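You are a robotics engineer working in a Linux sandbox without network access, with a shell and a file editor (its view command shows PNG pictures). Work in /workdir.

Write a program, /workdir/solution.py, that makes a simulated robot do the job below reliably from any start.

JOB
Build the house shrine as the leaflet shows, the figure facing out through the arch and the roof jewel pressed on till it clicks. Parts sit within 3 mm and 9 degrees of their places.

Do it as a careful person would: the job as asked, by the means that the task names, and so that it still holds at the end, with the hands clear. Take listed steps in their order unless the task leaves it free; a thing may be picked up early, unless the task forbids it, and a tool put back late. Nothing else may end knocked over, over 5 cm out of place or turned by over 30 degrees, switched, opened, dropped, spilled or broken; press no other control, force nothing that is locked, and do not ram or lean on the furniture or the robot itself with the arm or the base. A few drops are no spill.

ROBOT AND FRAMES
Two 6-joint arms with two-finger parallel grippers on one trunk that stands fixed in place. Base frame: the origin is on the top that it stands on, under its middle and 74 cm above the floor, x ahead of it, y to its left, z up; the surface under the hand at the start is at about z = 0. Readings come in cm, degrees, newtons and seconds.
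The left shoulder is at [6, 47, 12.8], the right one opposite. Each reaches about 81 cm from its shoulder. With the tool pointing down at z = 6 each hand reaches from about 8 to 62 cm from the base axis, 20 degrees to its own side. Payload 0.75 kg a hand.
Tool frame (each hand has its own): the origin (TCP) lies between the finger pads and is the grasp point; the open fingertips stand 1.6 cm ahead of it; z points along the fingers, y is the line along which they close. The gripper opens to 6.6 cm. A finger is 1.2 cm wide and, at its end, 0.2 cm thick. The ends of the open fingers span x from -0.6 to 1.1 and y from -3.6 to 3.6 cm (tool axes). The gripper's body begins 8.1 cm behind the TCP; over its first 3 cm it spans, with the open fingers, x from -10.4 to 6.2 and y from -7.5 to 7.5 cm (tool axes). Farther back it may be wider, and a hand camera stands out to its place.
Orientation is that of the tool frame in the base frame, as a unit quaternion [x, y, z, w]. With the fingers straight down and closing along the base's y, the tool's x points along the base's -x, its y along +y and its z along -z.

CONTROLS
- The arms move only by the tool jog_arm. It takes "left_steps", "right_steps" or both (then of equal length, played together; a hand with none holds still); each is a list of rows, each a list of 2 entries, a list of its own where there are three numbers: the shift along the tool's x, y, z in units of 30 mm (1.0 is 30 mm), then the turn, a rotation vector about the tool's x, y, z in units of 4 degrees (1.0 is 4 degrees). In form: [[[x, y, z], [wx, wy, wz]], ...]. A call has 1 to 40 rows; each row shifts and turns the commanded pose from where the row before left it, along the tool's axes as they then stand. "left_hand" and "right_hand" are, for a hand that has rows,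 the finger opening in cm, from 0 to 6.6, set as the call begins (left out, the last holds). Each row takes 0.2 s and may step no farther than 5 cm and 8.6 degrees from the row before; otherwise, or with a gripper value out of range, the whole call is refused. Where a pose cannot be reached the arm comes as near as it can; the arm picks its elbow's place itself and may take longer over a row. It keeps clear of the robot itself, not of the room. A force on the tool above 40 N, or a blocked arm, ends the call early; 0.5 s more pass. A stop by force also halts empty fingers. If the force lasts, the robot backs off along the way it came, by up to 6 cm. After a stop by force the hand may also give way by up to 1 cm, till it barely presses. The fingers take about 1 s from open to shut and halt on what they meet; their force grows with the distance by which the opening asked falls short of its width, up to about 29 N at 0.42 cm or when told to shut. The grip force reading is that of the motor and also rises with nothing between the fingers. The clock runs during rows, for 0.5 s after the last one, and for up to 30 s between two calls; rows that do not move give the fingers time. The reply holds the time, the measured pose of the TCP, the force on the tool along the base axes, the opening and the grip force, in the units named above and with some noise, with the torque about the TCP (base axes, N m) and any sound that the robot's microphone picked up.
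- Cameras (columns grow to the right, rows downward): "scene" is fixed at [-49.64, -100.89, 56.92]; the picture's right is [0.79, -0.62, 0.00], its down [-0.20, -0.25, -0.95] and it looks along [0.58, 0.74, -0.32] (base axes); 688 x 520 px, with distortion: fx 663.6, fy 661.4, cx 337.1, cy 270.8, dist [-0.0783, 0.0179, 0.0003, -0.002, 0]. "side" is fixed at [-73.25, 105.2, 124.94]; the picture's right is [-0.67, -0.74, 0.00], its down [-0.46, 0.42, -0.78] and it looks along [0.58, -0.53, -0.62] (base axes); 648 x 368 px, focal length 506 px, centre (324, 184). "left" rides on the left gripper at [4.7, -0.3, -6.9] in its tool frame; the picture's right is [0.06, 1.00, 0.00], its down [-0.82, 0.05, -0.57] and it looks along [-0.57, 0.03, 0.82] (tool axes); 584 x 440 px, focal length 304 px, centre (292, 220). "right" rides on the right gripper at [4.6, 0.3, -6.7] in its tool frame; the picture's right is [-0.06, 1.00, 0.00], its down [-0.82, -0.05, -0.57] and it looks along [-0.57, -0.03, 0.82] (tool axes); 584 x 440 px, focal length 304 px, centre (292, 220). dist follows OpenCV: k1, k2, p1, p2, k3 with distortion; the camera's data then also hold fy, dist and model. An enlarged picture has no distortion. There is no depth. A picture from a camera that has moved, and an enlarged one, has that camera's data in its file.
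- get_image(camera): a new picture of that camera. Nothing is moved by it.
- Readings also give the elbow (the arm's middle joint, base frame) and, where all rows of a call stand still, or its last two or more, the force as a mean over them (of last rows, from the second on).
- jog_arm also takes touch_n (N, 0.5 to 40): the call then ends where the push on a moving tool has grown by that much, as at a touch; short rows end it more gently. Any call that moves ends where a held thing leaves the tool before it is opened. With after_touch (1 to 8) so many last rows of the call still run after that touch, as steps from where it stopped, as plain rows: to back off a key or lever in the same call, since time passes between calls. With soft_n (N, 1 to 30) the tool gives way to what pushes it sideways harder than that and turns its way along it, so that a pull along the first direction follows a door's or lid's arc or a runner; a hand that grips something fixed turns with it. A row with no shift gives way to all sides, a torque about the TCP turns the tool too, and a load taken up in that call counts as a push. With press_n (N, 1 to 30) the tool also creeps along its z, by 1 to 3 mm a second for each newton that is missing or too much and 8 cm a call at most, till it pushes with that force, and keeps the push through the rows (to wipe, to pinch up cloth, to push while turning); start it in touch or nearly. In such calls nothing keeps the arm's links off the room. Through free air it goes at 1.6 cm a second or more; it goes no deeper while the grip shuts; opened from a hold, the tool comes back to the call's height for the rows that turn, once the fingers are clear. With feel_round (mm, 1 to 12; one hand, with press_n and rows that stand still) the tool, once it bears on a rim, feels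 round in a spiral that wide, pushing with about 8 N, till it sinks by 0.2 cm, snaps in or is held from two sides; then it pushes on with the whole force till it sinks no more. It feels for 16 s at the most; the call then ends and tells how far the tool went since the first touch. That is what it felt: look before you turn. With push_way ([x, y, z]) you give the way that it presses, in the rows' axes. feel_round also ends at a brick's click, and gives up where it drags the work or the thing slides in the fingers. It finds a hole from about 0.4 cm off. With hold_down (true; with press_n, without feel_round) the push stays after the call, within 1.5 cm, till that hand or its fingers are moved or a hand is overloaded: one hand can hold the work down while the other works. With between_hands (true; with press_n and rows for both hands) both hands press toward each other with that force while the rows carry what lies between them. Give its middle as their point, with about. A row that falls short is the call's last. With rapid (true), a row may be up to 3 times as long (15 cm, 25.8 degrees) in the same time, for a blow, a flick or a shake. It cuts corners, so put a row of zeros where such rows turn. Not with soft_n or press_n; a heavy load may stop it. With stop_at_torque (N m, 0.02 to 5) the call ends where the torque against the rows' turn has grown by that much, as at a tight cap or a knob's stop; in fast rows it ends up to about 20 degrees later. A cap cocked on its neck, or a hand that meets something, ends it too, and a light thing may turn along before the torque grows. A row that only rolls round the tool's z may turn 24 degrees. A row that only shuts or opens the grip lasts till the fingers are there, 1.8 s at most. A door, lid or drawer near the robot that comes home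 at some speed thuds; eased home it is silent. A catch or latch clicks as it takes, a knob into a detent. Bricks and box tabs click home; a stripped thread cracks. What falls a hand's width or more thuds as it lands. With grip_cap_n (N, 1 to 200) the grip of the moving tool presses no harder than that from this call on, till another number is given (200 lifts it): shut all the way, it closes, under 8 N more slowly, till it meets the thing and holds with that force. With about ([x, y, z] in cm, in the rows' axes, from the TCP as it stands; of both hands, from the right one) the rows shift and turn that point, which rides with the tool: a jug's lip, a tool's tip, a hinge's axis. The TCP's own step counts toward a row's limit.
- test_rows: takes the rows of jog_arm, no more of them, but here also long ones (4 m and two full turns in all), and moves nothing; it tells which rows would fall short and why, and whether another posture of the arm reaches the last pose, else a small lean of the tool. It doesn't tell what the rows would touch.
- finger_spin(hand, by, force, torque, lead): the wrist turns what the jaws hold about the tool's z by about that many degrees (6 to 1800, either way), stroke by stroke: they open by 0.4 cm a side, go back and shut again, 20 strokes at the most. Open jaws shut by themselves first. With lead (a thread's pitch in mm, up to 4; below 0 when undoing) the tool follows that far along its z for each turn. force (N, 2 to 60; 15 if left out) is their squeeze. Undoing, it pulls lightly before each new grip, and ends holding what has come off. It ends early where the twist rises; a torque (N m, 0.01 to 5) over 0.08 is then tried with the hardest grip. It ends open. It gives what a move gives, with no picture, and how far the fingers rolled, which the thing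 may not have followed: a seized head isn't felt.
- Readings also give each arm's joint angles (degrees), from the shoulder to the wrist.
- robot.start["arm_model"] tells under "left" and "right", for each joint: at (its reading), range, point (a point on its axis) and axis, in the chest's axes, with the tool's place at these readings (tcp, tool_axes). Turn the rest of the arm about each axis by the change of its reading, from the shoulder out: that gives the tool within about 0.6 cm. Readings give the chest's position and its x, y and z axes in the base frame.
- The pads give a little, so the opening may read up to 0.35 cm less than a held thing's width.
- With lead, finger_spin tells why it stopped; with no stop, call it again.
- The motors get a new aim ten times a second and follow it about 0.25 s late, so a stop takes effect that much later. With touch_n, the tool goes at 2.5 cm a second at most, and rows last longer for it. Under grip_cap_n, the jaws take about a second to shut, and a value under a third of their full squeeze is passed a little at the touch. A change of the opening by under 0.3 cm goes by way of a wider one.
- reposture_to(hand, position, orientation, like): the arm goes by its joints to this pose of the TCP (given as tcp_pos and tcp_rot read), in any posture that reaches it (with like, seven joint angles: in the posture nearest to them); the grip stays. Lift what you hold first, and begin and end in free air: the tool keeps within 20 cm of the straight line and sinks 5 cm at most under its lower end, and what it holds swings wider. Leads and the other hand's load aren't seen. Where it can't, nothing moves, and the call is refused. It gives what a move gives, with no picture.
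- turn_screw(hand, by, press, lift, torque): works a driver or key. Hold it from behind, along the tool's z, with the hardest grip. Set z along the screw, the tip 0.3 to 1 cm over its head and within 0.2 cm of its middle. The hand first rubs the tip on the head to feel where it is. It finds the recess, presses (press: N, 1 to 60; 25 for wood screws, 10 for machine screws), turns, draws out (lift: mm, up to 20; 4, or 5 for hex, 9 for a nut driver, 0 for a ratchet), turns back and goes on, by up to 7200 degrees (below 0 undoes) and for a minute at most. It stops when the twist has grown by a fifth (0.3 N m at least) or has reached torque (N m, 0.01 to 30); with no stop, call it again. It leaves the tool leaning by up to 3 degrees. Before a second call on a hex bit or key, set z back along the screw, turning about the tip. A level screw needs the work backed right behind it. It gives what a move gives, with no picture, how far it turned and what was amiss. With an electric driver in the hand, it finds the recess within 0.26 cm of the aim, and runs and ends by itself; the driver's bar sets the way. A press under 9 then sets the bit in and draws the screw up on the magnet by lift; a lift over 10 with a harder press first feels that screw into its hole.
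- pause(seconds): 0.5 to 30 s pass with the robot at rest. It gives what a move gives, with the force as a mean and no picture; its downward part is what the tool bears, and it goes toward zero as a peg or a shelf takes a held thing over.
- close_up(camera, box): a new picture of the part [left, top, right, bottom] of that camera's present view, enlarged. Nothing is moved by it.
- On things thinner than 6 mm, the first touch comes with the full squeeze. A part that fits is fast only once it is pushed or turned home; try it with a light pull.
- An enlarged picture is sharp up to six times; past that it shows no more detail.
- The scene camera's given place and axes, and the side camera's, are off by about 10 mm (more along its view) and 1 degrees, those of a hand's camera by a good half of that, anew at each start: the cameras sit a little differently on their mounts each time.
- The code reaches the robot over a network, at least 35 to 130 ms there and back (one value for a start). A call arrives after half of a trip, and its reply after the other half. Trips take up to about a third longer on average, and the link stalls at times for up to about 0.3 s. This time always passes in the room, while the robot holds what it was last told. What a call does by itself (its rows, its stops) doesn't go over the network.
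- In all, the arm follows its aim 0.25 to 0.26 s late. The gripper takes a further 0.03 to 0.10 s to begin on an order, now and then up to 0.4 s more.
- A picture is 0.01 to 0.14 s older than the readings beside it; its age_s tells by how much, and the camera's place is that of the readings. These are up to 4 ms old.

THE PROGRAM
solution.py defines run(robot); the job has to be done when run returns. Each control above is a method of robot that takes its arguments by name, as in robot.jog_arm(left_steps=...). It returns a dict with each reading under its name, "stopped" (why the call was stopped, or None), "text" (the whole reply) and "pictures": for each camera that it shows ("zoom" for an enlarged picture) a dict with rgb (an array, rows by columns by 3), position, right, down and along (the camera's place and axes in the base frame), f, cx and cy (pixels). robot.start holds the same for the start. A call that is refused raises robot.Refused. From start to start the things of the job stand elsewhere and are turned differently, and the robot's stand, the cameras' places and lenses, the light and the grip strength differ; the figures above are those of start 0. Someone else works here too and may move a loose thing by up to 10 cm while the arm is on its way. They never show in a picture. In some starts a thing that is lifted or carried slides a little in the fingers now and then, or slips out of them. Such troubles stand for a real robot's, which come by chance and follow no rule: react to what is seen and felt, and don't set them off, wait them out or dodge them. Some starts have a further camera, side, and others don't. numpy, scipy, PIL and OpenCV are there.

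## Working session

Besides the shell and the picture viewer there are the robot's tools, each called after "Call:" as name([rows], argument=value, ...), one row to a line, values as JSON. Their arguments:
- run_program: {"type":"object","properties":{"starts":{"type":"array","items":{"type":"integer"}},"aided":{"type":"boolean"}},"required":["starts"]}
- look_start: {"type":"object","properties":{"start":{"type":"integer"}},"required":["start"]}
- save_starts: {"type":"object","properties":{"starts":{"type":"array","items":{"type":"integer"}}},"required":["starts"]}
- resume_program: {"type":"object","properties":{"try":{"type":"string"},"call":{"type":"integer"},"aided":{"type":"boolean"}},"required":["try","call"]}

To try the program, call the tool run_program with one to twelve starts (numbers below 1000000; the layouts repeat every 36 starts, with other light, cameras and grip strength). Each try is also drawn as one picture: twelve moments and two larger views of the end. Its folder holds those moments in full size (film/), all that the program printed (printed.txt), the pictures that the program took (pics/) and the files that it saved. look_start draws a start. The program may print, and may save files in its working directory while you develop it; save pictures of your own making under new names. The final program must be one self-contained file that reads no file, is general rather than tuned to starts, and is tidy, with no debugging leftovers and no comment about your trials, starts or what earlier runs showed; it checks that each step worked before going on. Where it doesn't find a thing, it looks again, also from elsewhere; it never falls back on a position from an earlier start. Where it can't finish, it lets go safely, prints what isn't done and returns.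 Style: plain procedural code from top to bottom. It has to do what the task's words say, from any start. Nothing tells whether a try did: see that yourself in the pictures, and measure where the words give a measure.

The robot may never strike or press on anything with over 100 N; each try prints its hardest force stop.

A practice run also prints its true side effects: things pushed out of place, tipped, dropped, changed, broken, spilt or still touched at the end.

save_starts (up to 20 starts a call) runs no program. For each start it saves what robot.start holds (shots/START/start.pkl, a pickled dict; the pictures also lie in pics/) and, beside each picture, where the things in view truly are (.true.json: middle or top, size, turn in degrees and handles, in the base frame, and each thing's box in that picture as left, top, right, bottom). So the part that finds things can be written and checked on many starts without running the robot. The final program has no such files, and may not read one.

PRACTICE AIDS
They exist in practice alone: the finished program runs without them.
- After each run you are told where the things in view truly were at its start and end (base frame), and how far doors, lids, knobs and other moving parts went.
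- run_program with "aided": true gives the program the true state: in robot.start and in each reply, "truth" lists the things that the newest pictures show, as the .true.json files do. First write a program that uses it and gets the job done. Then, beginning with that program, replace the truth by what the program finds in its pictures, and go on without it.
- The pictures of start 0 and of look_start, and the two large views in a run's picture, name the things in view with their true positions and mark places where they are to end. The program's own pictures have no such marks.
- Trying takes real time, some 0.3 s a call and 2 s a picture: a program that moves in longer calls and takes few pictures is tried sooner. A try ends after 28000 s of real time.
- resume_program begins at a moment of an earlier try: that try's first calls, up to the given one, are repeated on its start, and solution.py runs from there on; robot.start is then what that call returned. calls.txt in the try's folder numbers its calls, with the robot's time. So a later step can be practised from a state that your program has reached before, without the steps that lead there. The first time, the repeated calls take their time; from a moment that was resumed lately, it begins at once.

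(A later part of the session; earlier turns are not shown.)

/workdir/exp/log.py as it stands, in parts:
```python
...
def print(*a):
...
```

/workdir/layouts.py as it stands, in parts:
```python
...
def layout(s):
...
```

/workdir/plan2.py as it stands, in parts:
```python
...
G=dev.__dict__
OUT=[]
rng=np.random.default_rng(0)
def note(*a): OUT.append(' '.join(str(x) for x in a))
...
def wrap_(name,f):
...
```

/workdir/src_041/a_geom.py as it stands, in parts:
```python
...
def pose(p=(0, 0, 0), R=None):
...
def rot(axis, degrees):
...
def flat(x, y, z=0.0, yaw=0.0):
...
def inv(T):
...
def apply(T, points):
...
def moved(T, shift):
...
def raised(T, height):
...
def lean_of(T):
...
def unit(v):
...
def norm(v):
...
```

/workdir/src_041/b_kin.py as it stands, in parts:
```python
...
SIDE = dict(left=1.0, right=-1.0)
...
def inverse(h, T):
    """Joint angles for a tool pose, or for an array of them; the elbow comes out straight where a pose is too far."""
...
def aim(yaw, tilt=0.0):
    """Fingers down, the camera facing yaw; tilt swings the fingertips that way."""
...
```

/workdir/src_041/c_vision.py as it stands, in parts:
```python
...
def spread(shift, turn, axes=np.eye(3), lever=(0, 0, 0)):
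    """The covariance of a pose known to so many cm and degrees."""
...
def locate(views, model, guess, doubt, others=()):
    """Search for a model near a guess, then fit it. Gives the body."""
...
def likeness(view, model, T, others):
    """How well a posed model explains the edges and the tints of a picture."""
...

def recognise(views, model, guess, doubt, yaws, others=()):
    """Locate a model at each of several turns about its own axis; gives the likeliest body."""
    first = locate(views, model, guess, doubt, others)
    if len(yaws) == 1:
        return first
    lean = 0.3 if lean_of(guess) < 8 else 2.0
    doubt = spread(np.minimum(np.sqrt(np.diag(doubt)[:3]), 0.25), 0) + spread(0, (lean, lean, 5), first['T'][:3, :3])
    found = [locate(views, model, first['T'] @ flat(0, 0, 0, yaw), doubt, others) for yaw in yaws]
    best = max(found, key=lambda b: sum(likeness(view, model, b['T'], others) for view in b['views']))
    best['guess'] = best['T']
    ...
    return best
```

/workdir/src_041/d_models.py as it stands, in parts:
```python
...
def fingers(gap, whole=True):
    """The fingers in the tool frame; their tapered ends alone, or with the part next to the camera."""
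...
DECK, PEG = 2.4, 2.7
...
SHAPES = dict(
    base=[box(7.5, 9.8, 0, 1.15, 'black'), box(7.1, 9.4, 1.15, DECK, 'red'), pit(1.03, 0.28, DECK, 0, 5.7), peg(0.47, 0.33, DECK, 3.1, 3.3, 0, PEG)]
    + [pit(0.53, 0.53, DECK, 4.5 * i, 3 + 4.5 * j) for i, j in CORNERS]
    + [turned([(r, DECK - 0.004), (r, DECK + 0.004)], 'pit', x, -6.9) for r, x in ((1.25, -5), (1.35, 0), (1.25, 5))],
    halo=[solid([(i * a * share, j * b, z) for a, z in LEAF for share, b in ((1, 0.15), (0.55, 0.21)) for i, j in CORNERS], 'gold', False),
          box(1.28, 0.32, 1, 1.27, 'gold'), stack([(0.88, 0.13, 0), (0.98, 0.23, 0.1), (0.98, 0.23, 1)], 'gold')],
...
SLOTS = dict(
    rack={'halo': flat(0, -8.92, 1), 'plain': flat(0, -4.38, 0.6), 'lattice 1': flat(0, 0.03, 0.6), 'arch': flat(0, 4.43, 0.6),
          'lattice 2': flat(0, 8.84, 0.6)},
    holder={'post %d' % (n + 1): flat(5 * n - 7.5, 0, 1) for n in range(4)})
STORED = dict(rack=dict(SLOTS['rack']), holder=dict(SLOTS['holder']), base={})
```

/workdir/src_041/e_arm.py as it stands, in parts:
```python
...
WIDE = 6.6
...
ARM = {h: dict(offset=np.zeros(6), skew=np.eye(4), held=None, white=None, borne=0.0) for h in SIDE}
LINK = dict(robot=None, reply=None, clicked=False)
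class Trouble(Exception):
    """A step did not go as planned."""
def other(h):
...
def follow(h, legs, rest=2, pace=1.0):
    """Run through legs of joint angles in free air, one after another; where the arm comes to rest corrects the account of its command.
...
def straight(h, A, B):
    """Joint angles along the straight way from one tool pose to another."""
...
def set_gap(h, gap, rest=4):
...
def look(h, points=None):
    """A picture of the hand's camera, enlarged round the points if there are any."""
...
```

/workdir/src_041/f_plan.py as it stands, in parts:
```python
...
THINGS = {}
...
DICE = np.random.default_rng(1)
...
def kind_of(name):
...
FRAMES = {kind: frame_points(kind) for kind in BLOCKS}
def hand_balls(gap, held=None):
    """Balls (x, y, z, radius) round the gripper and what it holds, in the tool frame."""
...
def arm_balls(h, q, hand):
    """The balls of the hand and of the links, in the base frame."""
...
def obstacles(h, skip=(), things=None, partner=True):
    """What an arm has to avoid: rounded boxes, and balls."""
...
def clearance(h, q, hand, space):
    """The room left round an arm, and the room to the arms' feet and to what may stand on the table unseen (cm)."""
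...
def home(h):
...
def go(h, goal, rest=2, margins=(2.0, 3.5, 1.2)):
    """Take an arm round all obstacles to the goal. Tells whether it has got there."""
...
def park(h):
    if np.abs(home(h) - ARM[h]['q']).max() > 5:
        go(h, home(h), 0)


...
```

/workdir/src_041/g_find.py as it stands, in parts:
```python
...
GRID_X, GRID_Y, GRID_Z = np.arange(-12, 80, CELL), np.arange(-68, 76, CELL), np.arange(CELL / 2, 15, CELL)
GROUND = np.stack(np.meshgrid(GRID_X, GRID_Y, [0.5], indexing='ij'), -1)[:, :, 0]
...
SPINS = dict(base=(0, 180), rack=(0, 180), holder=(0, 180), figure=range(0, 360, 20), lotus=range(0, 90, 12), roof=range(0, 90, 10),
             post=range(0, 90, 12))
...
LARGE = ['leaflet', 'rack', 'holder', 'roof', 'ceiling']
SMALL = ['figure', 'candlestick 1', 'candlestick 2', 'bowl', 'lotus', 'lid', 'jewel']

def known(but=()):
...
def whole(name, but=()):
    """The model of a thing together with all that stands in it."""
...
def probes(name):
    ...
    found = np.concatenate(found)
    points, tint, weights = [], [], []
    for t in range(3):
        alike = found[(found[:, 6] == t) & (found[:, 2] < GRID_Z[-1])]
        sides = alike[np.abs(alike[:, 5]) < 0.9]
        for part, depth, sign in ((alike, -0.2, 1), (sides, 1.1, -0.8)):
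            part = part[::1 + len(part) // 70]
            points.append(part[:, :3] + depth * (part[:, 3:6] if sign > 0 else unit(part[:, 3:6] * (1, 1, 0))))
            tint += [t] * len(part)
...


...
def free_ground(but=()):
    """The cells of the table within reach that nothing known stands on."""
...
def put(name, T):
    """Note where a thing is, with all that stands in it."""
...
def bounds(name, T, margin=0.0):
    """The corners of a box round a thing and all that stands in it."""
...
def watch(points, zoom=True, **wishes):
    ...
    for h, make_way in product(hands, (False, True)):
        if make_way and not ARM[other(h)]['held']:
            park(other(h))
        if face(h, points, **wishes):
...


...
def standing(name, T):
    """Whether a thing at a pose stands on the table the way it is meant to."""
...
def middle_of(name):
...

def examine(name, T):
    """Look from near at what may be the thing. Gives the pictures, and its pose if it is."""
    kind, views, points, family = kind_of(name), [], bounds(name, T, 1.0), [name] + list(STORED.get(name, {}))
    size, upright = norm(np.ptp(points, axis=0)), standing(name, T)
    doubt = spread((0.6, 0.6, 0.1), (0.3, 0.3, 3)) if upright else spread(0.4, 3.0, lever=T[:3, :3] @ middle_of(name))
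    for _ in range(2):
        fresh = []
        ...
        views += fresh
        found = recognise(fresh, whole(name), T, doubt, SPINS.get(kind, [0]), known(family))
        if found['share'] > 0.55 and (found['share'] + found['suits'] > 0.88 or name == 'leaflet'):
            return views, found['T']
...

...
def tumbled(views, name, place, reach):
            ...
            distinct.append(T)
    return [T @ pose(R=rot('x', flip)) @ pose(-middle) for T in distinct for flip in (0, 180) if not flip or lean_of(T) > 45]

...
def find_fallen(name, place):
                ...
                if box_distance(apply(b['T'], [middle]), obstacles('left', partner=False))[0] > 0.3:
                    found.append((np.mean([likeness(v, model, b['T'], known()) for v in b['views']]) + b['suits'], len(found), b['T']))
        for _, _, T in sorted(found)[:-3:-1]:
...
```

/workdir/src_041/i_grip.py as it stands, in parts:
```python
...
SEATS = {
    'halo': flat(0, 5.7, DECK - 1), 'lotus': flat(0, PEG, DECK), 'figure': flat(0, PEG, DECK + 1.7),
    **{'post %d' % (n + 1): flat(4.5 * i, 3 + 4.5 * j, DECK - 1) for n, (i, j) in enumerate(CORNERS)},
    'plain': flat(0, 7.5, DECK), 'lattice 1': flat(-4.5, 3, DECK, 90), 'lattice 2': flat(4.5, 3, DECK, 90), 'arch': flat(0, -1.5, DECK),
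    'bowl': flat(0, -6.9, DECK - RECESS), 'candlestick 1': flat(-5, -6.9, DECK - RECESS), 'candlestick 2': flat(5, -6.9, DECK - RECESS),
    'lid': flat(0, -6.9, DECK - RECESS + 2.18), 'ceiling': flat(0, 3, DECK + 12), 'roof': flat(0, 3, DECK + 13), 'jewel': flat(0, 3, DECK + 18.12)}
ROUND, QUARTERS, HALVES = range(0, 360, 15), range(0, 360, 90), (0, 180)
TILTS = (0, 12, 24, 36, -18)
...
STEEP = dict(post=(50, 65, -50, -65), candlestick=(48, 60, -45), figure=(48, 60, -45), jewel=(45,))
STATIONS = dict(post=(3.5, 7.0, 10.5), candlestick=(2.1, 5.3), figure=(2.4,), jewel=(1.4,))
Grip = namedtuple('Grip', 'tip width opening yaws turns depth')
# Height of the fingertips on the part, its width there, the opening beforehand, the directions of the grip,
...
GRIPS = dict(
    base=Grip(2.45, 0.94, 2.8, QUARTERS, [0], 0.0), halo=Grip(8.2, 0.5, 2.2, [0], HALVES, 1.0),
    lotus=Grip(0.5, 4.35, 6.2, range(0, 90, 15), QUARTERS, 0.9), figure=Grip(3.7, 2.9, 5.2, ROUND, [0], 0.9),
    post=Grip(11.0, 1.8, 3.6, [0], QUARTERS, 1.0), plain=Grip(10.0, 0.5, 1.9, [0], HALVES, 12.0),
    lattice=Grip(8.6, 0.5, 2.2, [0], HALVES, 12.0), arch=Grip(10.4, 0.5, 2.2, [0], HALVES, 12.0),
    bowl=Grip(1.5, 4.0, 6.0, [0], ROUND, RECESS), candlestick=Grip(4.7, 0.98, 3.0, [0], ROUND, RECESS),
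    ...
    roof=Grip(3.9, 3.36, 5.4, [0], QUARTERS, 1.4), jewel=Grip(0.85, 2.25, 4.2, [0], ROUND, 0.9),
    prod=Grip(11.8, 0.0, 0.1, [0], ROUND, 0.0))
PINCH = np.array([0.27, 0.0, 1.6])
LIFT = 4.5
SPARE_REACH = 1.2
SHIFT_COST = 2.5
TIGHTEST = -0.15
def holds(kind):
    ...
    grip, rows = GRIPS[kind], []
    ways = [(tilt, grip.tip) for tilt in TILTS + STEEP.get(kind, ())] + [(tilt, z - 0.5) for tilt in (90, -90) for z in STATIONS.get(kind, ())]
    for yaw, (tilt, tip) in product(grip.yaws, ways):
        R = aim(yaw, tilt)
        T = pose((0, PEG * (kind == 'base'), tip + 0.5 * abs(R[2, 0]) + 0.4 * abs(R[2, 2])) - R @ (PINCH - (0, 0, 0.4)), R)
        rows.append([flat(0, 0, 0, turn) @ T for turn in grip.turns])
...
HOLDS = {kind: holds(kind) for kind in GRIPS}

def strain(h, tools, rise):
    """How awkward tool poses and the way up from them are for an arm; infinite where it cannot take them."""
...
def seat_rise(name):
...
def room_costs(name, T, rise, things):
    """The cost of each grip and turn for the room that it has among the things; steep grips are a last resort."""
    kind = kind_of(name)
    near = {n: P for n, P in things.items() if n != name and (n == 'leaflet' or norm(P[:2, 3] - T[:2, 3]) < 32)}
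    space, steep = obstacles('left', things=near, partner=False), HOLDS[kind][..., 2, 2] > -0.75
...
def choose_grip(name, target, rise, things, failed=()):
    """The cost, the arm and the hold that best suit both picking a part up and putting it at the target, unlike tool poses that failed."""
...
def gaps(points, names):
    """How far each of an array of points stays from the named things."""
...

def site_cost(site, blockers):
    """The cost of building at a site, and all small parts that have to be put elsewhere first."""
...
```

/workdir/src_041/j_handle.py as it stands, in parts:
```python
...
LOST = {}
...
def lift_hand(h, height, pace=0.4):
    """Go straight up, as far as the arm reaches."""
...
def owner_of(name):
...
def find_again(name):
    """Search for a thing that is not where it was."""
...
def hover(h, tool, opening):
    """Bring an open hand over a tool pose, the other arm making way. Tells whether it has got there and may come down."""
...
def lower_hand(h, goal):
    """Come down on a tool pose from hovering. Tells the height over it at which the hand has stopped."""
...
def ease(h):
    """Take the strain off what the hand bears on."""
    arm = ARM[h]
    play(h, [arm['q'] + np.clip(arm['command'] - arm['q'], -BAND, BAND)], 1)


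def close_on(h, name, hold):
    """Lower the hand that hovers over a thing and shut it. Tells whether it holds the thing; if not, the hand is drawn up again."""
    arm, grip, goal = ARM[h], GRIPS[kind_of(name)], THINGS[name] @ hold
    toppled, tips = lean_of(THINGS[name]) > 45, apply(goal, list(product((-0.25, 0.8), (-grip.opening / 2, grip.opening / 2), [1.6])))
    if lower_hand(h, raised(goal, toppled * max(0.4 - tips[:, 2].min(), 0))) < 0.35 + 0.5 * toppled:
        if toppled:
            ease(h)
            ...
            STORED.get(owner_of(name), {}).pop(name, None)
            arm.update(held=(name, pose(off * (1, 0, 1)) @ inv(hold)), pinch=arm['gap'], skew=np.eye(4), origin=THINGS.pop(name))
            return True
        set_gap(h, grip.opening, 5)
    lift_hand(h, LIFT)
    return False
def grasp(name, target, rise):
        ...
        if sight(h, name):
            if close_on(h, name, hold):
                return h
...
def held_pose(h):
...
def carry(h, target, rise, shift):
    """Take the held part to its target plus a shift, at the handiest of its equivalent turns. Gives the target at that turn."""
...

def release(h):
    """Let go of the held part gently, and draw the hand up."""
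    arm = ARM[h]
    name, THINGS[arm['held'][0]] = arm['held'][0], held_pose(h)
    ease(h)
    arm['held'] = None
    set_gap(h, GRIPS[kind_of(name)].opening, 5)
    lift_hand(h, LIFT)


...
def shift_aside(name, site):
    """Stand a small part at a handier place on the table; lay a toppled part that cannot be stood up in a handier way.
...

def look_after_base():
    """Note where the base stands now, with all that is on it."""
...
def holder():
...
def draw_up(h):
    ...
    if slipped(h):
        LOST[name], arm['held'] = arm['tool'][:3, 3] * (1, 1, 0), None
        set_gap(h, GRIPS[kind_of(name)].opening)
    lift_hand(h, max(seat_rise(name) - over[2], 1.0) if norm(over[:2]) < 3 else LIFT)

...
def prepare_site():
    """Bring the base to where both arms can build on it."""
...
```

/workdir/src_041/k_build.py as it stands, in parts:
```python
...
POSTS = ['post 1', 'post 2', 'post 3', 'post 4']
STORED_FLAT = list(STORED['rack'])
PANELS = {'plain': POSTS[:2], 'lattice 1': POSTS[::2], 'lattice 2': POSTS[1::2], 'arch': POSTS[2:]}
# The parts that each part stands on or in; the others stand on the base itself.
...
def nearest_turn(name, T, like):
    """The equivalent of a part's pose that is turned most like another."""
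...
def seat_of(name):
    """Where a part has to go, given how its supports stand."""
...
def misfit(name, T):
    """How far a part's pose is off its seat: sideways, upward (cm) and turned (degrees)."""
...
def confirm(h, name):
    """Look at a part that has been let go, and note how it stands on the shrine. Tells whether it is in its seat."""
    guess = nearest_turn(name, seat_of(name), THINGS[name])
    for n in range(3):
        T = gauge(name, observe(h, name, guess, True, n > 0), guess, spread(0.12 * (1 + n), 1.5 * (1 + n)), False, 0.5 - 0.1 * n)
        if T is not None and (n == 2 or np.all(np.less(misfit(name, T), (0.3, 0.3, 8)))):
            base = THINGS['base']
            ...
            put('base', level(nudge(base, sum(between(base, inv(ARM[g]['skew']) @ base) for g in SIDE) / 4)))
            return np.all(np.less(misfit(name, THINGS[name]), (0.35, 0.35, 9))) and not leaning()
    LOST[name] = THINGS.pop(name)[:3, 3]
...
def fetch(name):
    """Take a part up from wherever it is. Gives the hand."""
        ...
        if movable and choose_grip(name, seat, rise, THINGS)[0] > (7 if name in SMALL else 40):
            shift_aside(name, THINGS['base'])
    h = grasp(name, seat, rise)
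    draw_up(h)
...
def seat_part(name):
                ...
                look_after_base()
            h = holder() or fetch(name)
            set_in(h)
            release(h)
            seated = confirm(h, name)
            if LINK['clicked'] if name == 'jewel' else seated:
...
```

```bash
cd /workdir
python - <<'EOF'
import re
def sub(f,a,b,n=1):
    s=open(f).read(); assert s.count(a)>=1,(f,a); assert n==0 or s.count(a)==n,(f,a,s.count(a)); open(f,'w').write(s.replace(a,b))
# --- vision: merit
sub('src/c_vision.py','''def recognise(views''','''def merit(b, others):
    return np.mean([likeness(view, b['model'], b['T'], others) for view in b['views']])


def recognise(views''')
sub('src/c_vision.py',"best = max(found, key=lambda b: sum(likeness(view, model, b['T'], others) for view in b['views']))","best = max(found, key=lambda b: merit(b, others))")
# --- find
f='src/g_find.py'
sub(f,'''def examine(name, T):''','''def either_end(name, T):
    """A part's pose and, if it lies on its side, that pose end for end."""
    return [T] + [T @ pose(2 * middle_of(name), rot('x', 180))] * int(lean_of(T) > 45)


def doubt_of(name, T):
    """How far a thing may be from a pose at which it was seen from afar."""
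    if standing(name, T):
        return spread((0.6, 0.6, 0.1), (0.3, 0.3, 3))
    return spread((0.4, 0.4, 0.8), 3.0, T[:3, :3], T[:3, :3] @ middle_of(name))


def examine(name, T):''')
sub(f,'''    size, upright = norm(np.ptp(points, axis=0)), standing(name, T)
    doubt = spread((0.6, 0.6, 0.1), (0.3, 0.3, 3)) if upright else spread(0.4, 3.0, lever=T[:3, :3] @ middle_of(name))
''','''    size, upright, others = norm(np.ptp(points, axis=0)), standing(name, T), known(family)
''')
sub(f,'''        found = recognise(fresh, whole(name), T, doubt, SPINS.get(kind, [0]), known(family))
''','''        found = [recognise(fresh, whole(name), P, doubt_of(name, P), SPINS.get(kind, [0]), others) for P in either_end(name, T)]
        found = max(found, key=lambda b: merit(b, others))
''')
sub(f,'''    return [T @ pose(R=rot('x', flip)) @ pose(-middle) for T in distinct for flip in (0, 180) if not flip or lean_of(T) > 45]''',
'''    return [P for T in distinct for P in either_end(name, T @ pose(-middle))]''')
sub(f,"found.append((np.mean([likeness(v, model, b['T'], known()) for v in b['views']]) + b['suits'], len(found), b['T']))","found.append((merit(b, known()) + b['suits'], len(found), b['T']))")
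sub(f,'''    points, tint, weights = [], [], []
    for t in range(3):
        alike = found[(found[:, 6] == t) & (found[:, 2] < GRID_Z[-1])]
        sides = alike[np.abs(alike[:, 5]) < 0.9]
''','''    points, tint, weights, across = [], [], [], (1, 0, 1) if name in FLAT else (1, 1, 0)
    for t in range(3):
        alike = found[(found[:, 6] == t) & (found[:, 2] < GRID_Z[-1])]
        sides = alike[np.linalg.norm(alike[:, 3:6] * across, axis=1) > 0.436]
''')
sub(f,"unit(part[:, 3:6] * (1, 1, 0))","unit(part[:, 3:6] * across)")
sub(f,"SMALL = ['figure'","FLAT = list(SLOTS['rack'])\nSMALL = ['figure'")
sub(f,'''        if make_way and not ARM[other(h)]['held']:
''','''        if make_way:
''')
sub('src/f_plan.py','''    if np.abs(home(h) - ARM[h]['q']).max() > 5:''','''    if not ARM[h]['held'] and np.abs(home(h) - ARM[h]['q']).max() > 5:''')
f='src/k_build.py'
sub(f,"STORED_FLAT = list(STORED['rack'])\n","")
sub(f,"STORED_FLAT","FLAT")
sub(f,'''    guess = nearest_turn(name, seat_of(name), THINGS[name])
''','''    guess, limits = nearest_turn(name, seat_of(name), THINGS[name]), np.array((0.3, 0.15, 2) if name in LARGE else (0.3, 0.3, 8))
''')
sub(f,"np.all(np.less(misfit(name, T), (0.3, 0.3, 8)))","np.all(misfit(name, T) < limits)")
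sub(f,"np.all(np.less(misfit(name, THINGS[name]), (0.35, 0.35, 9)))","np.all(misfit(name, THINGS[name]) < limits + (0.05, 0.05, 1))")
EOF
grep -n "GRIPS\[\|HOLDS" src/*.py | cut -c1-190; cat plan2.py | head -60
```

```text
src/i_grip.py:39:    grip, rows = GRIPS[kind], []
src/i_grip.py:48:HOLDS = {kind: holds(kind) for kind in GRIPS}
src/i_grip.py:74:    return GRIPS[kind_of(name)].depth + 3.0
src/i_grip.py:81:    space, steep = obstacles('left', things=near, partner=False), HOLDS[kind][..., 2, 2] > -0.75
src/i_grip.py:82:    return crowding(T @ HOLDS[kind], rise, GRIPS[kind].opening, space) + 10 * steep
src/i_grip.py:87:    return np.array([strain(h, T @ HOLDS[kind_of(name)], rise) for h in SIDE]) + room_costs(name, T, rise, things)
src/i_grip.py:92:    hand, space = hand_balls(GRIPS[kind_of(name)].opening), obstacles(h, [name], things, partner=False)
src/i_grip.py:98:    hold, hands = HOLDS[kind_of(name)], list(SIDE)
src/i_grip.py:152:    attitude, turns = (on_its_side(name), range(0, 360, 45)) if lying else (np.eye(4), range(0, 360 // len(GRIPS[kind].turns), 45))
src/i_grip.py:158:    there = np.array([[strain(h, places[:, None] @ row, LIFT).min(1) for row in HOLDS[kind]] for h in SIDE])
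src/i_grip.py:160:    onward = np.where(HOLDS[kind][:, 0, 2, 2] < -0.35, 0, np.inf) if stood_next else costs(name, seat, seat_rise(name), later).min(2)
src/i_grip.py:200:        place = np.array([strain(h, (sites @ seat)[:, None, None] @ HOLDS[kind_of(name)], seat_rise(name) + SPARE_REACH) for h in SIDE])
src/j_handle.py:160:    arm, grip, goal = ARM[h], GRIPS[kind_of(name)], THINGS[name] @ hold
src/j_handle.py:184:        if not hover(h, tool, GRIPS[kind_of(name)].opening):
src/j_handle.py:204:    grip, ARM[h]['skew'] = GRIPS[kind_of(name)], np.eye(4)
src/j_handle.py:221:    set_gap(h, GRIPS[kind_of(name)].opening, 5)
src/j_handle.py:288:        set_gap(h, GRIPS[kind_of(name)].opening)
src/k_build.py:15:    turns = GRIPS[kind_of(name)].turns
src/k_build.py:27:        point = seat[:3, 3] + (0, 0, GRIPS[kind_of(name)].depth)
src/k_build.py:43:    top = min(BLOCKS[kind][-1][3], GRIPS[kind].tip)
src/k_build.py:44:    mouth = raised(THINGS['base'] @ SEATS[name], GRIPS[kind].depth + 0.1)
src/k_build.py:64:        hand, depth = hand_balls(GRIPS[kind_of(name)].opening, arm['held']), T[2, 3] - (THINGS['base'] @ SEATS[name])[2, 3]
src/k_build.py:150:    up = np.clip((held_pose(h) - seat)[2, 3], 0, GRIPS[kind_of(name)].depth)
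src/k_build.py:165:    depth, yaws = GRIPS[kind_of(name)].depth, dict(lotus=(-30, -15, 0, 15, 30), figure=(-20, 0, 20)).get(name, [0])
src/k_build.py:214:    depth = GRIPS[kind_of(name)].depth
src/k_build.py:241:    if h and hover(h, start @ hold, GRIPS['prod'].opening) and sight(h, post):
src/k_build.py:260:    carry(h, seat, seat_rise(name), away + (0, 0, GRIPS[kind].depth + 2.8))
src/k_build.py:265:        lift_hand(h, GRIPS[kind].depth + 2.0 - height_over(h, goal_of(h, seat)))
"""planning-only rehearsal: python plan.py LAYOUT..."""
import sys,time,traceback
import dev
from layouts import *
G=dev.__dict__
OUT=[]
rng=np.random.default_rng(0)
def note(*a): OUT.append(' '.join(str(x) for x in a))
def play_(h,commands,rest=2,**o):
    arm=ARM[h]
    for q in commands:
        tr,ft=body_room(forward(h,q))
        if slack(h,q)<-4 and q[2]>20: note('LIMIT',h,np.round(q))
        if ft<-.5: W['foot']=min(W.get('foot',0),round(float(ft),1))
        arm.update(q=np.array(q),command=np.array(q),tool=forward(h,q))
    if h+'_hand' in o: arm['gap']=o[h+'_hand'] or GRIPS[kind_of(W['name'])].width-.1
    W['t']+=.2*(len(commands)+rest)+.6
    return True
G['permitted']=lambda h,legs:True;G['play']=play_;G['BAND'][:]=0;G['DRAG'][:]=0
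G['sight']=lambda h,name:True
G['skewed_look']=lambda h,points,give:dict(partner=ARM[other(h)]['q'].copy(),hand=[])
def gauge_(name,views,guess,doubt,held,least,yaws=(0,)):
    if held: return guess
    return nudge(guess,rng.normal(size=6)*(.04,.04,.03,.008,.008,.008))
G['gauge']=gauge_
G['look']=lambda h,p=None:dict(T=camera(h)['T'])
def examine_(name,T):
    if not watch(bounds(name,T,1.),far=(30,45),rise=(50,75),skip=[name]+list(STORED.get(name,{}))): note('NOWATCH',name)
    return [],nudge(T,rng.normal(size=6)*(.3,.3,0,0,0,.02))
G['examine']=examine_
def press_(h,f): LINK['clicked']=ARM[h]['held'][0]=='jewel'
G['press']=press_
def feed_(h,seat): glide(h,goal_of(h,seat),.7);return True
G['feed_panel']=feed_
if os.environ.get('FAST'):
    def observe_(h,name,T,stay,move,give=1.): return []
    G['observe']=observe_
def wrap_(name,f):
    inner=G[name];G[name]=lambda *a,**k:f(inner,*a,**k)
def face_(inner,h,*a,**k):
    r=inner(h,*a,**k)
    if not r: note('noface',W.get('name'),h)
    return r
wrap_('face',face_)
def go_(inner,h,*a,**k):
    r=inner(h,*a,**k)
    if not r: note('nogo',W.get('name'),h,len(a))
    return r
wrap_('go',go_)
def grasp_(inner,name,target,rise):
    W['name']=name;c=choose_grip(name,target,rise,THINGS)[0]
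    if c>4: note('cost',name,round(c,1))
    h=inner(name,target,rise);ft=body_room(ARM[h]['tool'])[1]
    if ft<.5: note('foot',name,round(ft,1))
    return h
wrap_('grasp',grasp_)
def aside_(inner,name,site):
    r=inner(name,site);note('aside' if r else 'NOASIDE',name);return r
wrap_('shift_aside',aside_)
def site_(inner,*a):
```

```bash
cd /workdir && python - <<'EOF'
def sub(f,a,b,n=1):
    s=open(f).read(); assert s.count(a)>=1,(f,a); assert n==0 or s.count(a)==n,(f,a,s.count(a)); open(f,'w').write(s.replace(a,b))
f='src/i_grip.py'
sub(f,'''Grip = namedtuple(''','''# Flat parts that have fallen are pinched by their edges or by a side bar: the places across them, and the tilts.
EDGEWISE = dict(flat_halo=([0], (70, 90)), flat_arch=((-3.35, 3.35), (70, 90)), flat_lattice=((-3.43, 3.43), [60]))
Grip = namedtuple(''')
sub(f,'''    prod=Grip(11.8, 0.0, 0.1, [0], ROUND, 0.0))''','''    flat_halo=Grip(5.4, 5.5, 6.6, [90], HALVES, 0.0), flat_arch=Grip(3.6, 1.2, 3.4, [90], HALVES, 0.0),
    flat_lattice=Grip(3.35, 1.05, 1.65, [90], HALVES, 0.0), prod=Grip(11.8, 0.0, 0.1, [0], ROUND, 0.0))''')
sub(f,'''    ways = [(tilt, grip.tip) for tilt in TILTS + STEEP.get(kind, ())] + [(tilt, z - 0.5) for tilt in (90, -90) for z in STATIONS.get(kind, ())]
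    for yaw, (tilt, tip) in product(grip.yaws, ways):
        R = aim(yaw, tilt)
        T = pose((0, PEG''','''    if kind in EDGEWISE:
        ways = [(x, sign * tilt, grip.tip) for x, tilt, sign in product(*EDGEWISE[kind], (1, -1))]
    else:
        ways = [(0, tilt, grip.tip) for tilt in TILTS + STEEP.get(kind, ())]
        ways += [(0, tilt, z - 0.5) for tilt in (90, -90) for z in STATIONS.get(kind, ())]
    for yaw, (x, tilt, tip) in product(grip.yaws, ways):
        R = aim(yaw, tilt)
        T = pose((x, PEG''')
sub(f,'''def strain(h''','''def style(name, T):
    """Which of the grips suits a part at a pose."""
    fallen = 'flat_' + kind_of(name)
    return fallen if fallen in EDGEWISE and lean_of(T) > 45 else kind_of(name)


def strain(h''')
sub(f,'''    kind = kind_of(name)
    near = {''','''    kind = style(name, T)
    near = {''')
sub(f,"T @ HOLDS[kind_of(name)], rise) for h","T @ HOLDS[style(name, T)], rise) for h")
sub(f,'''    hold, hands = HOLDS[kind_of(name)], list(SIDE)
''','''    if style(name, things[name]) in EDGEWISE:
        target, rise = things[name], LIFT
    hold, hands = HOLDS[style(name, things[name])], list(SIDE)
''')
sub(f,'''def site_cost(site''','''def meeting(h):
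    """A pose in free air for the part that a hand holds by its edges, and the hold by which the other hand can take it there."""
    g, (name, inside), space = other(h), ARM[h]['held'], obstacles(h, partner=False)
    turns = Rotation.from_euler('ZX', DICE.uniform((0, -30), (360, 30), (5000, 2)), degrees=True).as_matrix()
    places = np.array([pose(DICE.uniform((18, -25, 5), (45, 25, 30)), R) for R in turns])
    grips = HOLDS[kind_of(name)][:3].reshape(-1, 4, 4)
    cost = strain(h, places @ inv(inside), LIFT)[:, None] + strain(g, places[:, None] @ grips, LIFT)
    for n in np.argsort(cost, axis=None)[:np.isfinite(cost).sum()]:
        T, hold = places[n // len(grips)], grips[n % len(grips)]
        q = inverse(h, T @ inv(inside))
        if clearance(h, q, hand_balls(ARM[h]['gap'], ARM[h]['held']), space).min() > 3:
            shared = dict(space, balls=np.concatenate((space['balls'],) + arm_balls(h, q, hand_balls(ARM[h]['gap']))))
            if all(clearance(g, inverse(g, raised(T @ hold, z)), hand_balls(RECEIVING), shared).min() > 1.6 for z in (0, LIFT)):
                return T, hold
    raise Trouble('the hands cannot meet to pass the %s' % name)


def site_cost(site''')
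sub(f,"LIFT = 4.5\n","LIFT = 4.5\nRECEIVING = 4.6\n")
f='src/j_handle.py'
sub(f,'''def close_on(h, name, hold):
    """Lower the hand that hovers over a thing and shut it. Tells whether it holds the thing; if not, the hand is drawn up again."""
    arm, grip, goal = ARM[h], GRIPS[kind_of(name)], THINGS[name] @ hold
    toppled, tips = lean_of(THINGS[name]) > 45, apply(goal, list(product((-0.25, 0.8), (-grip.opening / 2, grip.opening / 2), [1.6])))
    if lower_hand(h, raised(goal, toppled * max(0.4 - tips[:, 2].min(), 0))) < 0.35 + 0.5 * toppled:
''','''def close_on(h, name, T, hold):
    """Lower the hand that hovers over a thing at a pose and shut it. Tells whether it holds the thing; if not, the hand is drawn up again."""
    arm, grip, goal, opening = ARM[h], GRIPS[style(name, T)], T @ hold, min(ARM[h]['gap'], WIDE)
    toppled, edgewise = lean_of(T) > 45, style(name, T) in EDGEWISE
    lowest = apply(goal, list(product((-0.25, 0.8), (-opening / 2, opening / 2), [1.6])))[:, 2].min()
    if lower_hand(h, raised(goal, -0.1 if edgewise else toppled * max(0.4 - lowest, 0))) < 0.35 + 0.5 * toppled + 0.3 * edgewise:
''')
sub(f,'''            arm.update(held=(name, pose(off * (1, 0, 1)) @ inv(hold)), pinch=arm['gap'], skew=np.eye(4), origin=THINGS.pop(name))
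            return True
        set_gap(h, grip.opening, 5)
''','''            THINGS.pop(name, None)
            arm.update(held=(name, pose(off * (1, 0, 1)) @ inv(hold)), pinch=arm['gap'], skew=np.eye(4), origin=T, opening=opening, edgewise=edgewise)
            return True
        set_gap(h, opening, 5)
''')
sub(f,"if not hover(h, tool, GRIPS[kind_of(name)].opening):","if not hover(h, tool, GRIPS[style(name, THINGS[name])].opening):")
sub(f,"if close_on(h, name, hold):","if close_on(h, name, THINGS[name], hold):")
sub(f,'''    name, THINGS[arm['held'][0]] = arm['held'][0], held_pose(h)
    ease(h)
    arm['held'] = None
    set_gap(h, GRIPS[kind_of(name)].opening, 5)
    lift_hand(h, LIFT)
''','''    THINGS[arm['held'][0]] = held_pose(h)
    open_hand(h)
    lift_hand(h, LIFT)


def hand_over(h):
    """Pass a part that is held by its edges to the other hand, which takes it by the top. Gives that hand."""
    g, (name, inside) = other(h), ARM[h]['held']
    park(g)
    T, hold = meeting(h)
    if not (go(h, inverse(h, T @ inv(inside))) and hover(g, held_pose(h) @ hold, RECEIVING)):
        raise Trouble('the hands do not meet to pass the %s' % name)
    T, giver = held_pose(h), [(fingers(ARM[h]['gap']), ARM[h]['tool'])]
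    found = locate([look(g, bounds(name, T, 1.5))], SHAPES[kind_of(name)], T, spread(0.3, 2.5, lever=T[:3, :3] @ middle_of(name)), giver)
    if not close_on(g, name, found['T'] if found['share'] > 0.4 else T, hold):
        raise Trouble('the %s has not been passed to the other hand' % name)
    ARM[g].update(origin=THINGS['rack'] @ SLOTS['rack'][name], opening=GRIPS[kind_of(name)].opening)
    open_hand(h)
    follow(h, [straight(h, ARM[h]['tool'], ARM[h]['tool'] @ pose((0, 0, -LIFT)))], 1, 0.4)
    return g
''')
sub(f,'''def release(h):''','''def open_hand(h):
    ARM[h]['held'] = None
    ease(h)
    set_gap(h, ARM[h]['opening'], 5)


def release(h):''')
sub(f,'''    arm = ARM[h]
    THINGS[arm['held'][0]] = held_pose(h)''','''    THINGS[ARM[h]['held'][0]] = held_pose(h)''')
sub(f,'''        LOST[name], arm['held'] = arm['tool'][:3, 3] * (1, 1, 0), None
        set_gap(h, GRIPS[kind_of(name)].opening)
''','''        LOST[name] = arm['tool'][:3, 3] * (1, 1, 0)
        open_hand(h)
''')
sub(f,'''def look_after_base():''','''def drag_clear(name):
    """Draw a flat part that cannot be pinched where it lies to open ground, with shut fingers pressed on it."""
    middle, spots = apply(THINGS[name], middle_of(name)), GROUND[free_ground([name])]
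    cost = np.linalg.norm(spots - middle, axis=1) + 4 * np.maximum(9 - gaps(spots, set(THINGS) - {name}), 0) + 0.3 * np.abs(spots[:, 0] - 30)
    start, shift = pose(middle - (0, 0, GRIPS['prod'].tip - 0.3)), unit((spots[cost.argmin()] - middle) * (1, 1, 0)) * 6
    _, h, hold = choose_grip('prod', moved(start, shift), LIFT, {n: T for n, T in THINGS.items() if n != name} | {'prod': start})
    if h and hover(h, start @ hold, GRIPS['prod'].opening):
        lower_hand(h, raised(start @ hold, -0.5))
        pressing = raised(ARM[h]['tool'], -0.7)
        follow(h, [straight(h, pressing, moved(pressing, shift))], 1, 0.15)
        lift_hand(h, LIFT)
        find_again(name)


def look_after_base():''')
f='src/k_build.py'
sub(f,'''            shift_aside(name, THINGS['base'])
''','''            if style(name, THINGS[name]) in EDGEWISE:
                drag_clear(name)
            else:
                shift_aside(name, THINGS['base'])
''')
sub(f,'''            h = holder() or fetch(name)
''','''            h = holder() or fetch(name)
            if ARM[h]['edgewise']:
                h = hand_over(h)
''')
EOF
sed -n 60,140p plan2.py; python --version
```

```text
def site_(inner,*a):
    r=inner(*a);note('site',np.round(r[0][:2,3]),round(wrap(yaw_of(r[0])-yaw_of(THINGS['base']))));return r
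wrap_('building_site',site_)
G['print']=lambda *a:note('PRINT',*a)

G['find_again']=lambda name:None
def lay(name):
    here=THINGS[name];kind=kind_of(name)
    for k in range(300):
        T=flat(*(here[:2,3]+rng.normal(size=2)*(2+k/30)),BLOCKS[kind][0][1],rng.uniform(0,360))@pose(R=rot('y',90)@rot('z',rng.choice([90,-90])))@pose(-middle_of(name))
        if gaps(apply(T,FRAMES[kind]),set(THINGS)-{name}).min()>.3: break
    STORED['holder'].pop(name,None);THINGS[name]=T
import copy
for arg in sys.argv[1:]:
    s=int(arg);layout(s%36);rng=np.random.default_rng(s);W=dict(t=0);OUT.clear();LINK['clicked']=False;LOST.clear();t0=time.process_time()
    prepare_site();OUT.clear();res=''
    for name in SEATS:
        if kind_of(name) in STEEP and name not in ('post 2','post 3','candlestick 2'):
            lay(name);W['name']=name
            try:
                h=fetch(name);res+=' '+name[:2]+('+' if strain(h,ARM[h]['tool'],0)<99 else '?')
                carry(h,seat_of(name),seat_rise(name),(0,0,4))
            except Exception as e: res+=' '+name[:2]+'F';note('FAILED',repr(e),*([] if isinstance(e,Trouble) else [traceback.format_exc()]))
            for h in SIDE: ARM[h]['held']=None;park(h)
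        STORED[owner_of(name)].pop(name) if owner_of(name)!=name else 0
        STORED['base'][name]=SEATS[name];put('base',THINGS['base'])
    import resource
    print(s,res,'cpu %d'%(time.process_time()-t0),'MB',resource.getrusage(0).ru_maxrss//1024,'|','; '.join(OUT),flush=True)
Python 3.13.15
```

```bash
cd /workdir && python - <<'EOF'
def sub(f,a,b,n=1):
    s=open(f).read(); assert s.count(a)>=1,(f,a); assert n==0 or s.count(a)==n,(f,a,s.count(a)); open(f,'w').write(s.replace(a,b))
f='src/j_handle.py'
sub(f,'''    arm, grip, goal, opening = ARM[h], GRIPS[style(name, T)], T @ hold, min(ARM[h]['gap'], WIDE)
''','''    arm, grip, goal, gap = ARM[h], GRIPS[style(name, T)], T @ hold, min(ARM[h]['gap'], WIDE)
''')
sub(f,"(-opening / 2, opening / 2)","(-gap / 2, gap / 2)")
sub(f,"origin=T, opening=opening, edgewise=edgewise)","origin=T, style=style(name, T))")
sub(f,"        set_gap(h, opening, 5)\n","        set_gap(h, gap, 5)\n")
sub(f,"    ARM[g].update(origin=THINGS['rack'] @ SLOTS['rack'][name], opening=GRIPS[kind_of(name)].opening)\n","    ARM[g]['origin'] = THINGS['rack'] @ SLOTS['rack'][name]\n")
sub(f,"set_gap(h, ARM[h]['opening'], 5)","set_gap(h, GRIPS[ARM[h]['style']].opening, 5)")
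sub('src/k_build.py',"if ARM[h]['edgewise']:","if ARM[h]['style'] in EDGEWISE:")
s=open('plan2.py').read()
s=s[:s.index("def lay(name)")]
s=s.replace("arm['gap']=o[h+'_hand'] or GRIPS[kind_of(W['name'])].width-.1","arm['gap']=o[h+'_hand'] or GRIPS[W.get('style') or kind_of(W['name'])].width-.1")
s+='''
G['locate']=lambda v,m,T,*a:dict(T=T,share=1)
def close_(inner,h,name,T,hold):
    W['style']=style(name,T);r=inner(h,name,T,hold);W['style']=None
    if name in FLAT: note('close',h[0],round(180-lean_of(ARM[h]['tool'])),r)
    return r
wrap_('close_on',close_)
def meet_(inner,h):
    t=time.process_time();T,hold=inner(h);note('meet',np.round(T[:3,3]),round(lean_of(T)),'q',np.round(inverse(h,T@inv(ARM[h]['held'][1]))),'%.1fs'%(time.process_time()-t));return T,hold
wrap_('meeting',meet_)
def drag_(inner,name):
    W['moved']=None;inner(name)
    if W['moved'] is not None: THINGS[name]=moved(THINGS[name],W['moved'])
    note('drag',W['moved'] is not None)
wrap_('drag_clear',drag_)
def straight_(inner,h,A,B):
    if abs(norm((B-A)[:2,3])-6)<.01: W['moved']=(B-A)[:3,3]
    return inner(h,A,B)
wrap_('straight',straight_)
def lay(name):
    here=THINGS[name][:2,3];kind=kind_of(name);here=here+(THINGS['base'][:2,3]-here)*rng.uniform(0,.8)
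    for k in range(600):
        T=flat(*(here+rng.normal(size=2)*(2+k/60)),.25,rng.uniform(0,360))@pose(R=rot('y',90)@rot('z',rng.choice([90,-90])))@pose(-middle_of(name))
        if gaps(apply(T,FRAMES[kind]),set(THINGS)-{name}).min()>.1: break
    STORED['rack'].pop(name,None);THINGS[name]=T;note('|',name,np.round(apply(T,middle_of(name))[:2]))
for arg in sys.argv[1:]:
    s=int(arg);layout(s%36);rng=np.random.default_rng(s);W=dict(t=0);OUT.clear();LINK['clicked']=False;LOST.clear();t0=time.process_time()
    prepare_site();OUT.clear();res=''
    for name in SEATS:
        if name in ('halo','lattice 1','arch'):
            lay(name);W['name']=name
            try:
                h=fetch(name);h=hand_over(h);res+=' '+name[:2]+'+'
                carry(h,seat_of(name),seat_rise(name),(0,0,GRIPS[kind_of(name)].depth+2.8))
            except Exception as e: res+=' '+name[:2]+'F';note('FAILED',repr(e),*([] if isinstance(e,Trouble) else [traceback.format_exc()]))
            for h in SIDE: ARM[h]['held']=None
            for h in SIDE: park(h)
        STORED[owner_of(name)].pop(name) if owner_of(name)!=name else 0
        STORED['base'][name]=SEATS[name];put('base',THINGS['base'])
    import resource
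    print(s,res,'cpu %d'%(time.process_time()-t0),'MB',resource.getrusage(0).ru_maxrss//1024,'; '.join(OUT).replace('; |','\\n     '),flush=True)
'''
open('plan3.py','w').write(s)
EOF
(OMP_NUM_THREADS=1 FAST=1 python plan3.py 0 1 2 3 4 5 > /tmp/o0 2>&1 &  OMP_NUM_THREADS=1 FAST=1 python plan3.py 6 7 8 9 10 11 > /tmp/o1 2>&1; wait); cat /tmp/o0 /tmp/o1 | cut -c1-260
```

```text
0  ha+ laF ar+ cpu 11 MB 263 | halo [ 26. -16.]; drag True; cost halo 24.9; close r 1 True; meet [29.  1. 18.] 21 q [ 48.  15.  92.  76.  56. -97.] 0.1s; close l 22 True
      lattice 1 [ 22. -16.]; drag True; drag True; drag True; cost lattice 1 inf; FAILED Trouble('no grip on the lattice 1 is within reach')
      arch [41. -3.]; cost arch 21.3; close r 1 True; meet [22.  3. 22.] 21 q [ 52.  28.  69.  70.  78. -92.] 0.1s; close l 24 True
1  haF laF ar+ arF cpu 13 MB 263 | halo [ 26. -18.]; cost halo 22.0; close r 21 True; FAILED Trouble('the hands cannot meet to pass the halo')
      lattice 1 [ 29. -32.]; cost lattice 1 21.5; close r 30 True; FAILED Trouble('the hands cannot meet to pass the lattice 1')
      arch [ 47. -18.]; cost arch 24.4; close r 20 True; meet [29. 18. 20.] 2 q [ 65.  31.  65.  58.  32. 115.] 0.1s; close l 13 True; FAILED Trouble('the place of the arch is out of reach')
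2  haF laF ar+ cpu 14 MB 263 | halo [ 42. -35.]; cost halo 20.7; close r 21 True; FAILED Trouble('the hands cannot meet to pass the halo')
      lattice 1 [ 45. -32.]; cost lattice 1 21.0; close r 31 True; FAILED Trouble('the hands cannot meet to pass the lattice 1')
      arch [ 32. -14.]; cost arch 32.8; close r 21 True; meet [29. 15. 19.] 1 q [  82.   33.   65.  -64.   37. -107.] 0.1s; close l 13 True
3  ha+ laF ar+ arF cpu 12 MB 263 | halo [ 32. -22.]; drag True; cost halo 20.9; close r 1 True; meet [19.  6. 25.] 21 q [ 88.   8.  89. -65.  39.  74.] 0.1s; close l 25 True
      lattice 1 [ 28. -15.]; cost lattice 1 21.9; close r 30 True; FAILED Trouble('the hands cannot meet to pass the lattice 1')
      arch [ 17. -21.]; cost arch 20.9; close r 1 True; meet [25. 17. 24.] 21 q [ 67.  28.  65.  60.  40. 112.] 0.1s; close l 22 True; FAILED Trouble('the place of the arch is out of reach')
4  haF laF ar+ cpu 14 MB 263 | halo [ 25. -18.]; cost halo 22.3; close r 20 True; FAILED Trouble('the hands cannot meet to pass the halo')
      lattice 1 [ 37. -43.]; cost lattice 1 24.9; close r 29 True; FAILED Trouble('the hands cannot meet to pass the lattice 1')
      arch [ 51. -20.]; cost arch 20.6; close r 1 True; meet [ 19. -11.  12.] 21 q [  41.    4.  125.   70.   81. -128.] 0.1s; close l 32 True
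5  ha+ laF arF cpu 14 MB 272 | halo [ 30. -30.]; drag True; cost halo 20.6; close r 1 True; meet [35.  7. 23.] 20 q [ 52.  21.  75.  65.  38. 107.] 0.1s; close l 32 True
      lattice 1 [ 34. -18.]; drag True; cost lattice 1 25.6; close r 29 True; FAILED Trouble('the hands cannot meet to pass the lattice 1')
      arch [ 38. -15.]; drag False; drag False; drag False; cost arch inf; FAILED Trouble('no grip on the arch is within reach')
6  haF laF ar+ arF cpu 14 MB 286 | halo [ 25. -20.]; cost halo 21.9; close r 20 True; FAILED Trouble('the hands cannot meet to pass the halo')
      lattice 1 [ 22. -15.]; cost lattice 1 22.8; close r 30 True; FAILED Trouble('the hands cannot meet to pass the lattice 1')
      arch [ 25. -16.]; cost arch 20.8; close r 1 True; meet [23. 19. 27.] 21 q [ 74.  29.  55.  29.  30. -31.] 0.1s; close l 21 True; FAILED Trouble('the place of the arch is out of reach')
7  ha+ laF arF cpu 11 MB 286 | halo [ 37. -46.]; drag True; cost halo 20.5; close r 1 True; meet [23.  1. 21.] 21 q [ 51.  17.  83.  71.  73. -95.] 0.1s; close l 24 True
      lattice 1 [ 26. -19.]; drag False; drag False; drag False; cost lattice 1 inf; FAILED Trouble('no grip on the lattice 1 is within reach')
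      arch [ 27. -27.]; drag False; drag False; drag False; cost arch inf; FAILED Trouble('no grip on the arch is within reach')
8  haF laF ar+ arF cpu 13 MB 286 | halo [ 30. -28.]; drag True; drag True; drag True; cost halo inf; FAILED Trouble('no grip on the halo is within reach')
      lattice 1 [ 27. -28.]; cost lattice 1 21.3; close r 31 True; FAILED Trouble('the hands cannot meet to pass the lattice 1')
      arch [ 30. -19.]; cost arch 21.2; close r 1 True; meet [29. 11. 23.] 21 q [54. 28. 66. 68. 63. 97.] 0.1s; close l 22 True; FAILED Trouble('the place of the arch is out of reach')
9  ha+ laF ar+ arF cpu 14 MB 286 | halo [ 32. -13.]; cost halo 30.4; close r 1 True; meet [31. 13. 24.] 21 q [ 61.  27.  63.  46.  32. 130.] 0.1s; close l 25 True
      lattice 1 [ 31. -19.]; drag True; cost lattice 1 23.4; close r 30 True; FAILED Trouble('the hands cannot meet to pass the lattice 1')
      arch [ 20. -22.]; cost arch 20.5; close r 1 True; meet [26. 13. 25.] 21 q [ 62.  23.  70.  64.  47. -73.] 0.1s; close l 21 True; FAILED Trouble('the place of the arch is out of reach')
10  ha+ laF ar+ arF cpu 14 MB 286 | halo [ 29. -17.]; drag True; cost halo 20.5; close r 1 True; meet [18.  2. 24.] 21 q [ 56.  14.  83.  71.  74. -91.] 0.1s; close l 24 True
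      lattice 1 [ 26. -19.]; drag True; drag True; drag True; cost lattice 1 inf; FAILED Trouble('no grip on the lattice 1 is within reach')
      arch [ 23. -18.]; cost arch 20.5; close r 1 True; meet [28.  4. 19.] 21 q [47. 34. 64. 70. 73. 87.] 0.1s; close l 22 True; FAILED Trouble('the place of the arch is out of reach')
11  haF laF ar+ arF cpu 13 MB 286 | halo [ 35. -32.]; drag True; drag True; drag True; cost halo inf; FAILED Trouble('no grip on the halo is within reach')
      lattice 1 [ 34. -13.]; cost lattice 1 20.9; close r 31 True; FAILED Trouble('the hands cannot meet to pass the lattice 1')
      arch [ 41. -23.]; cost arch 20.5; close r 1 True; meet [21. 15. 22.] 22 q [ 66.  27.  68.  58.  35. 114.] 0.1s; close l 23 True; FAILED Trouble('the place of the arch is out of reach')
```

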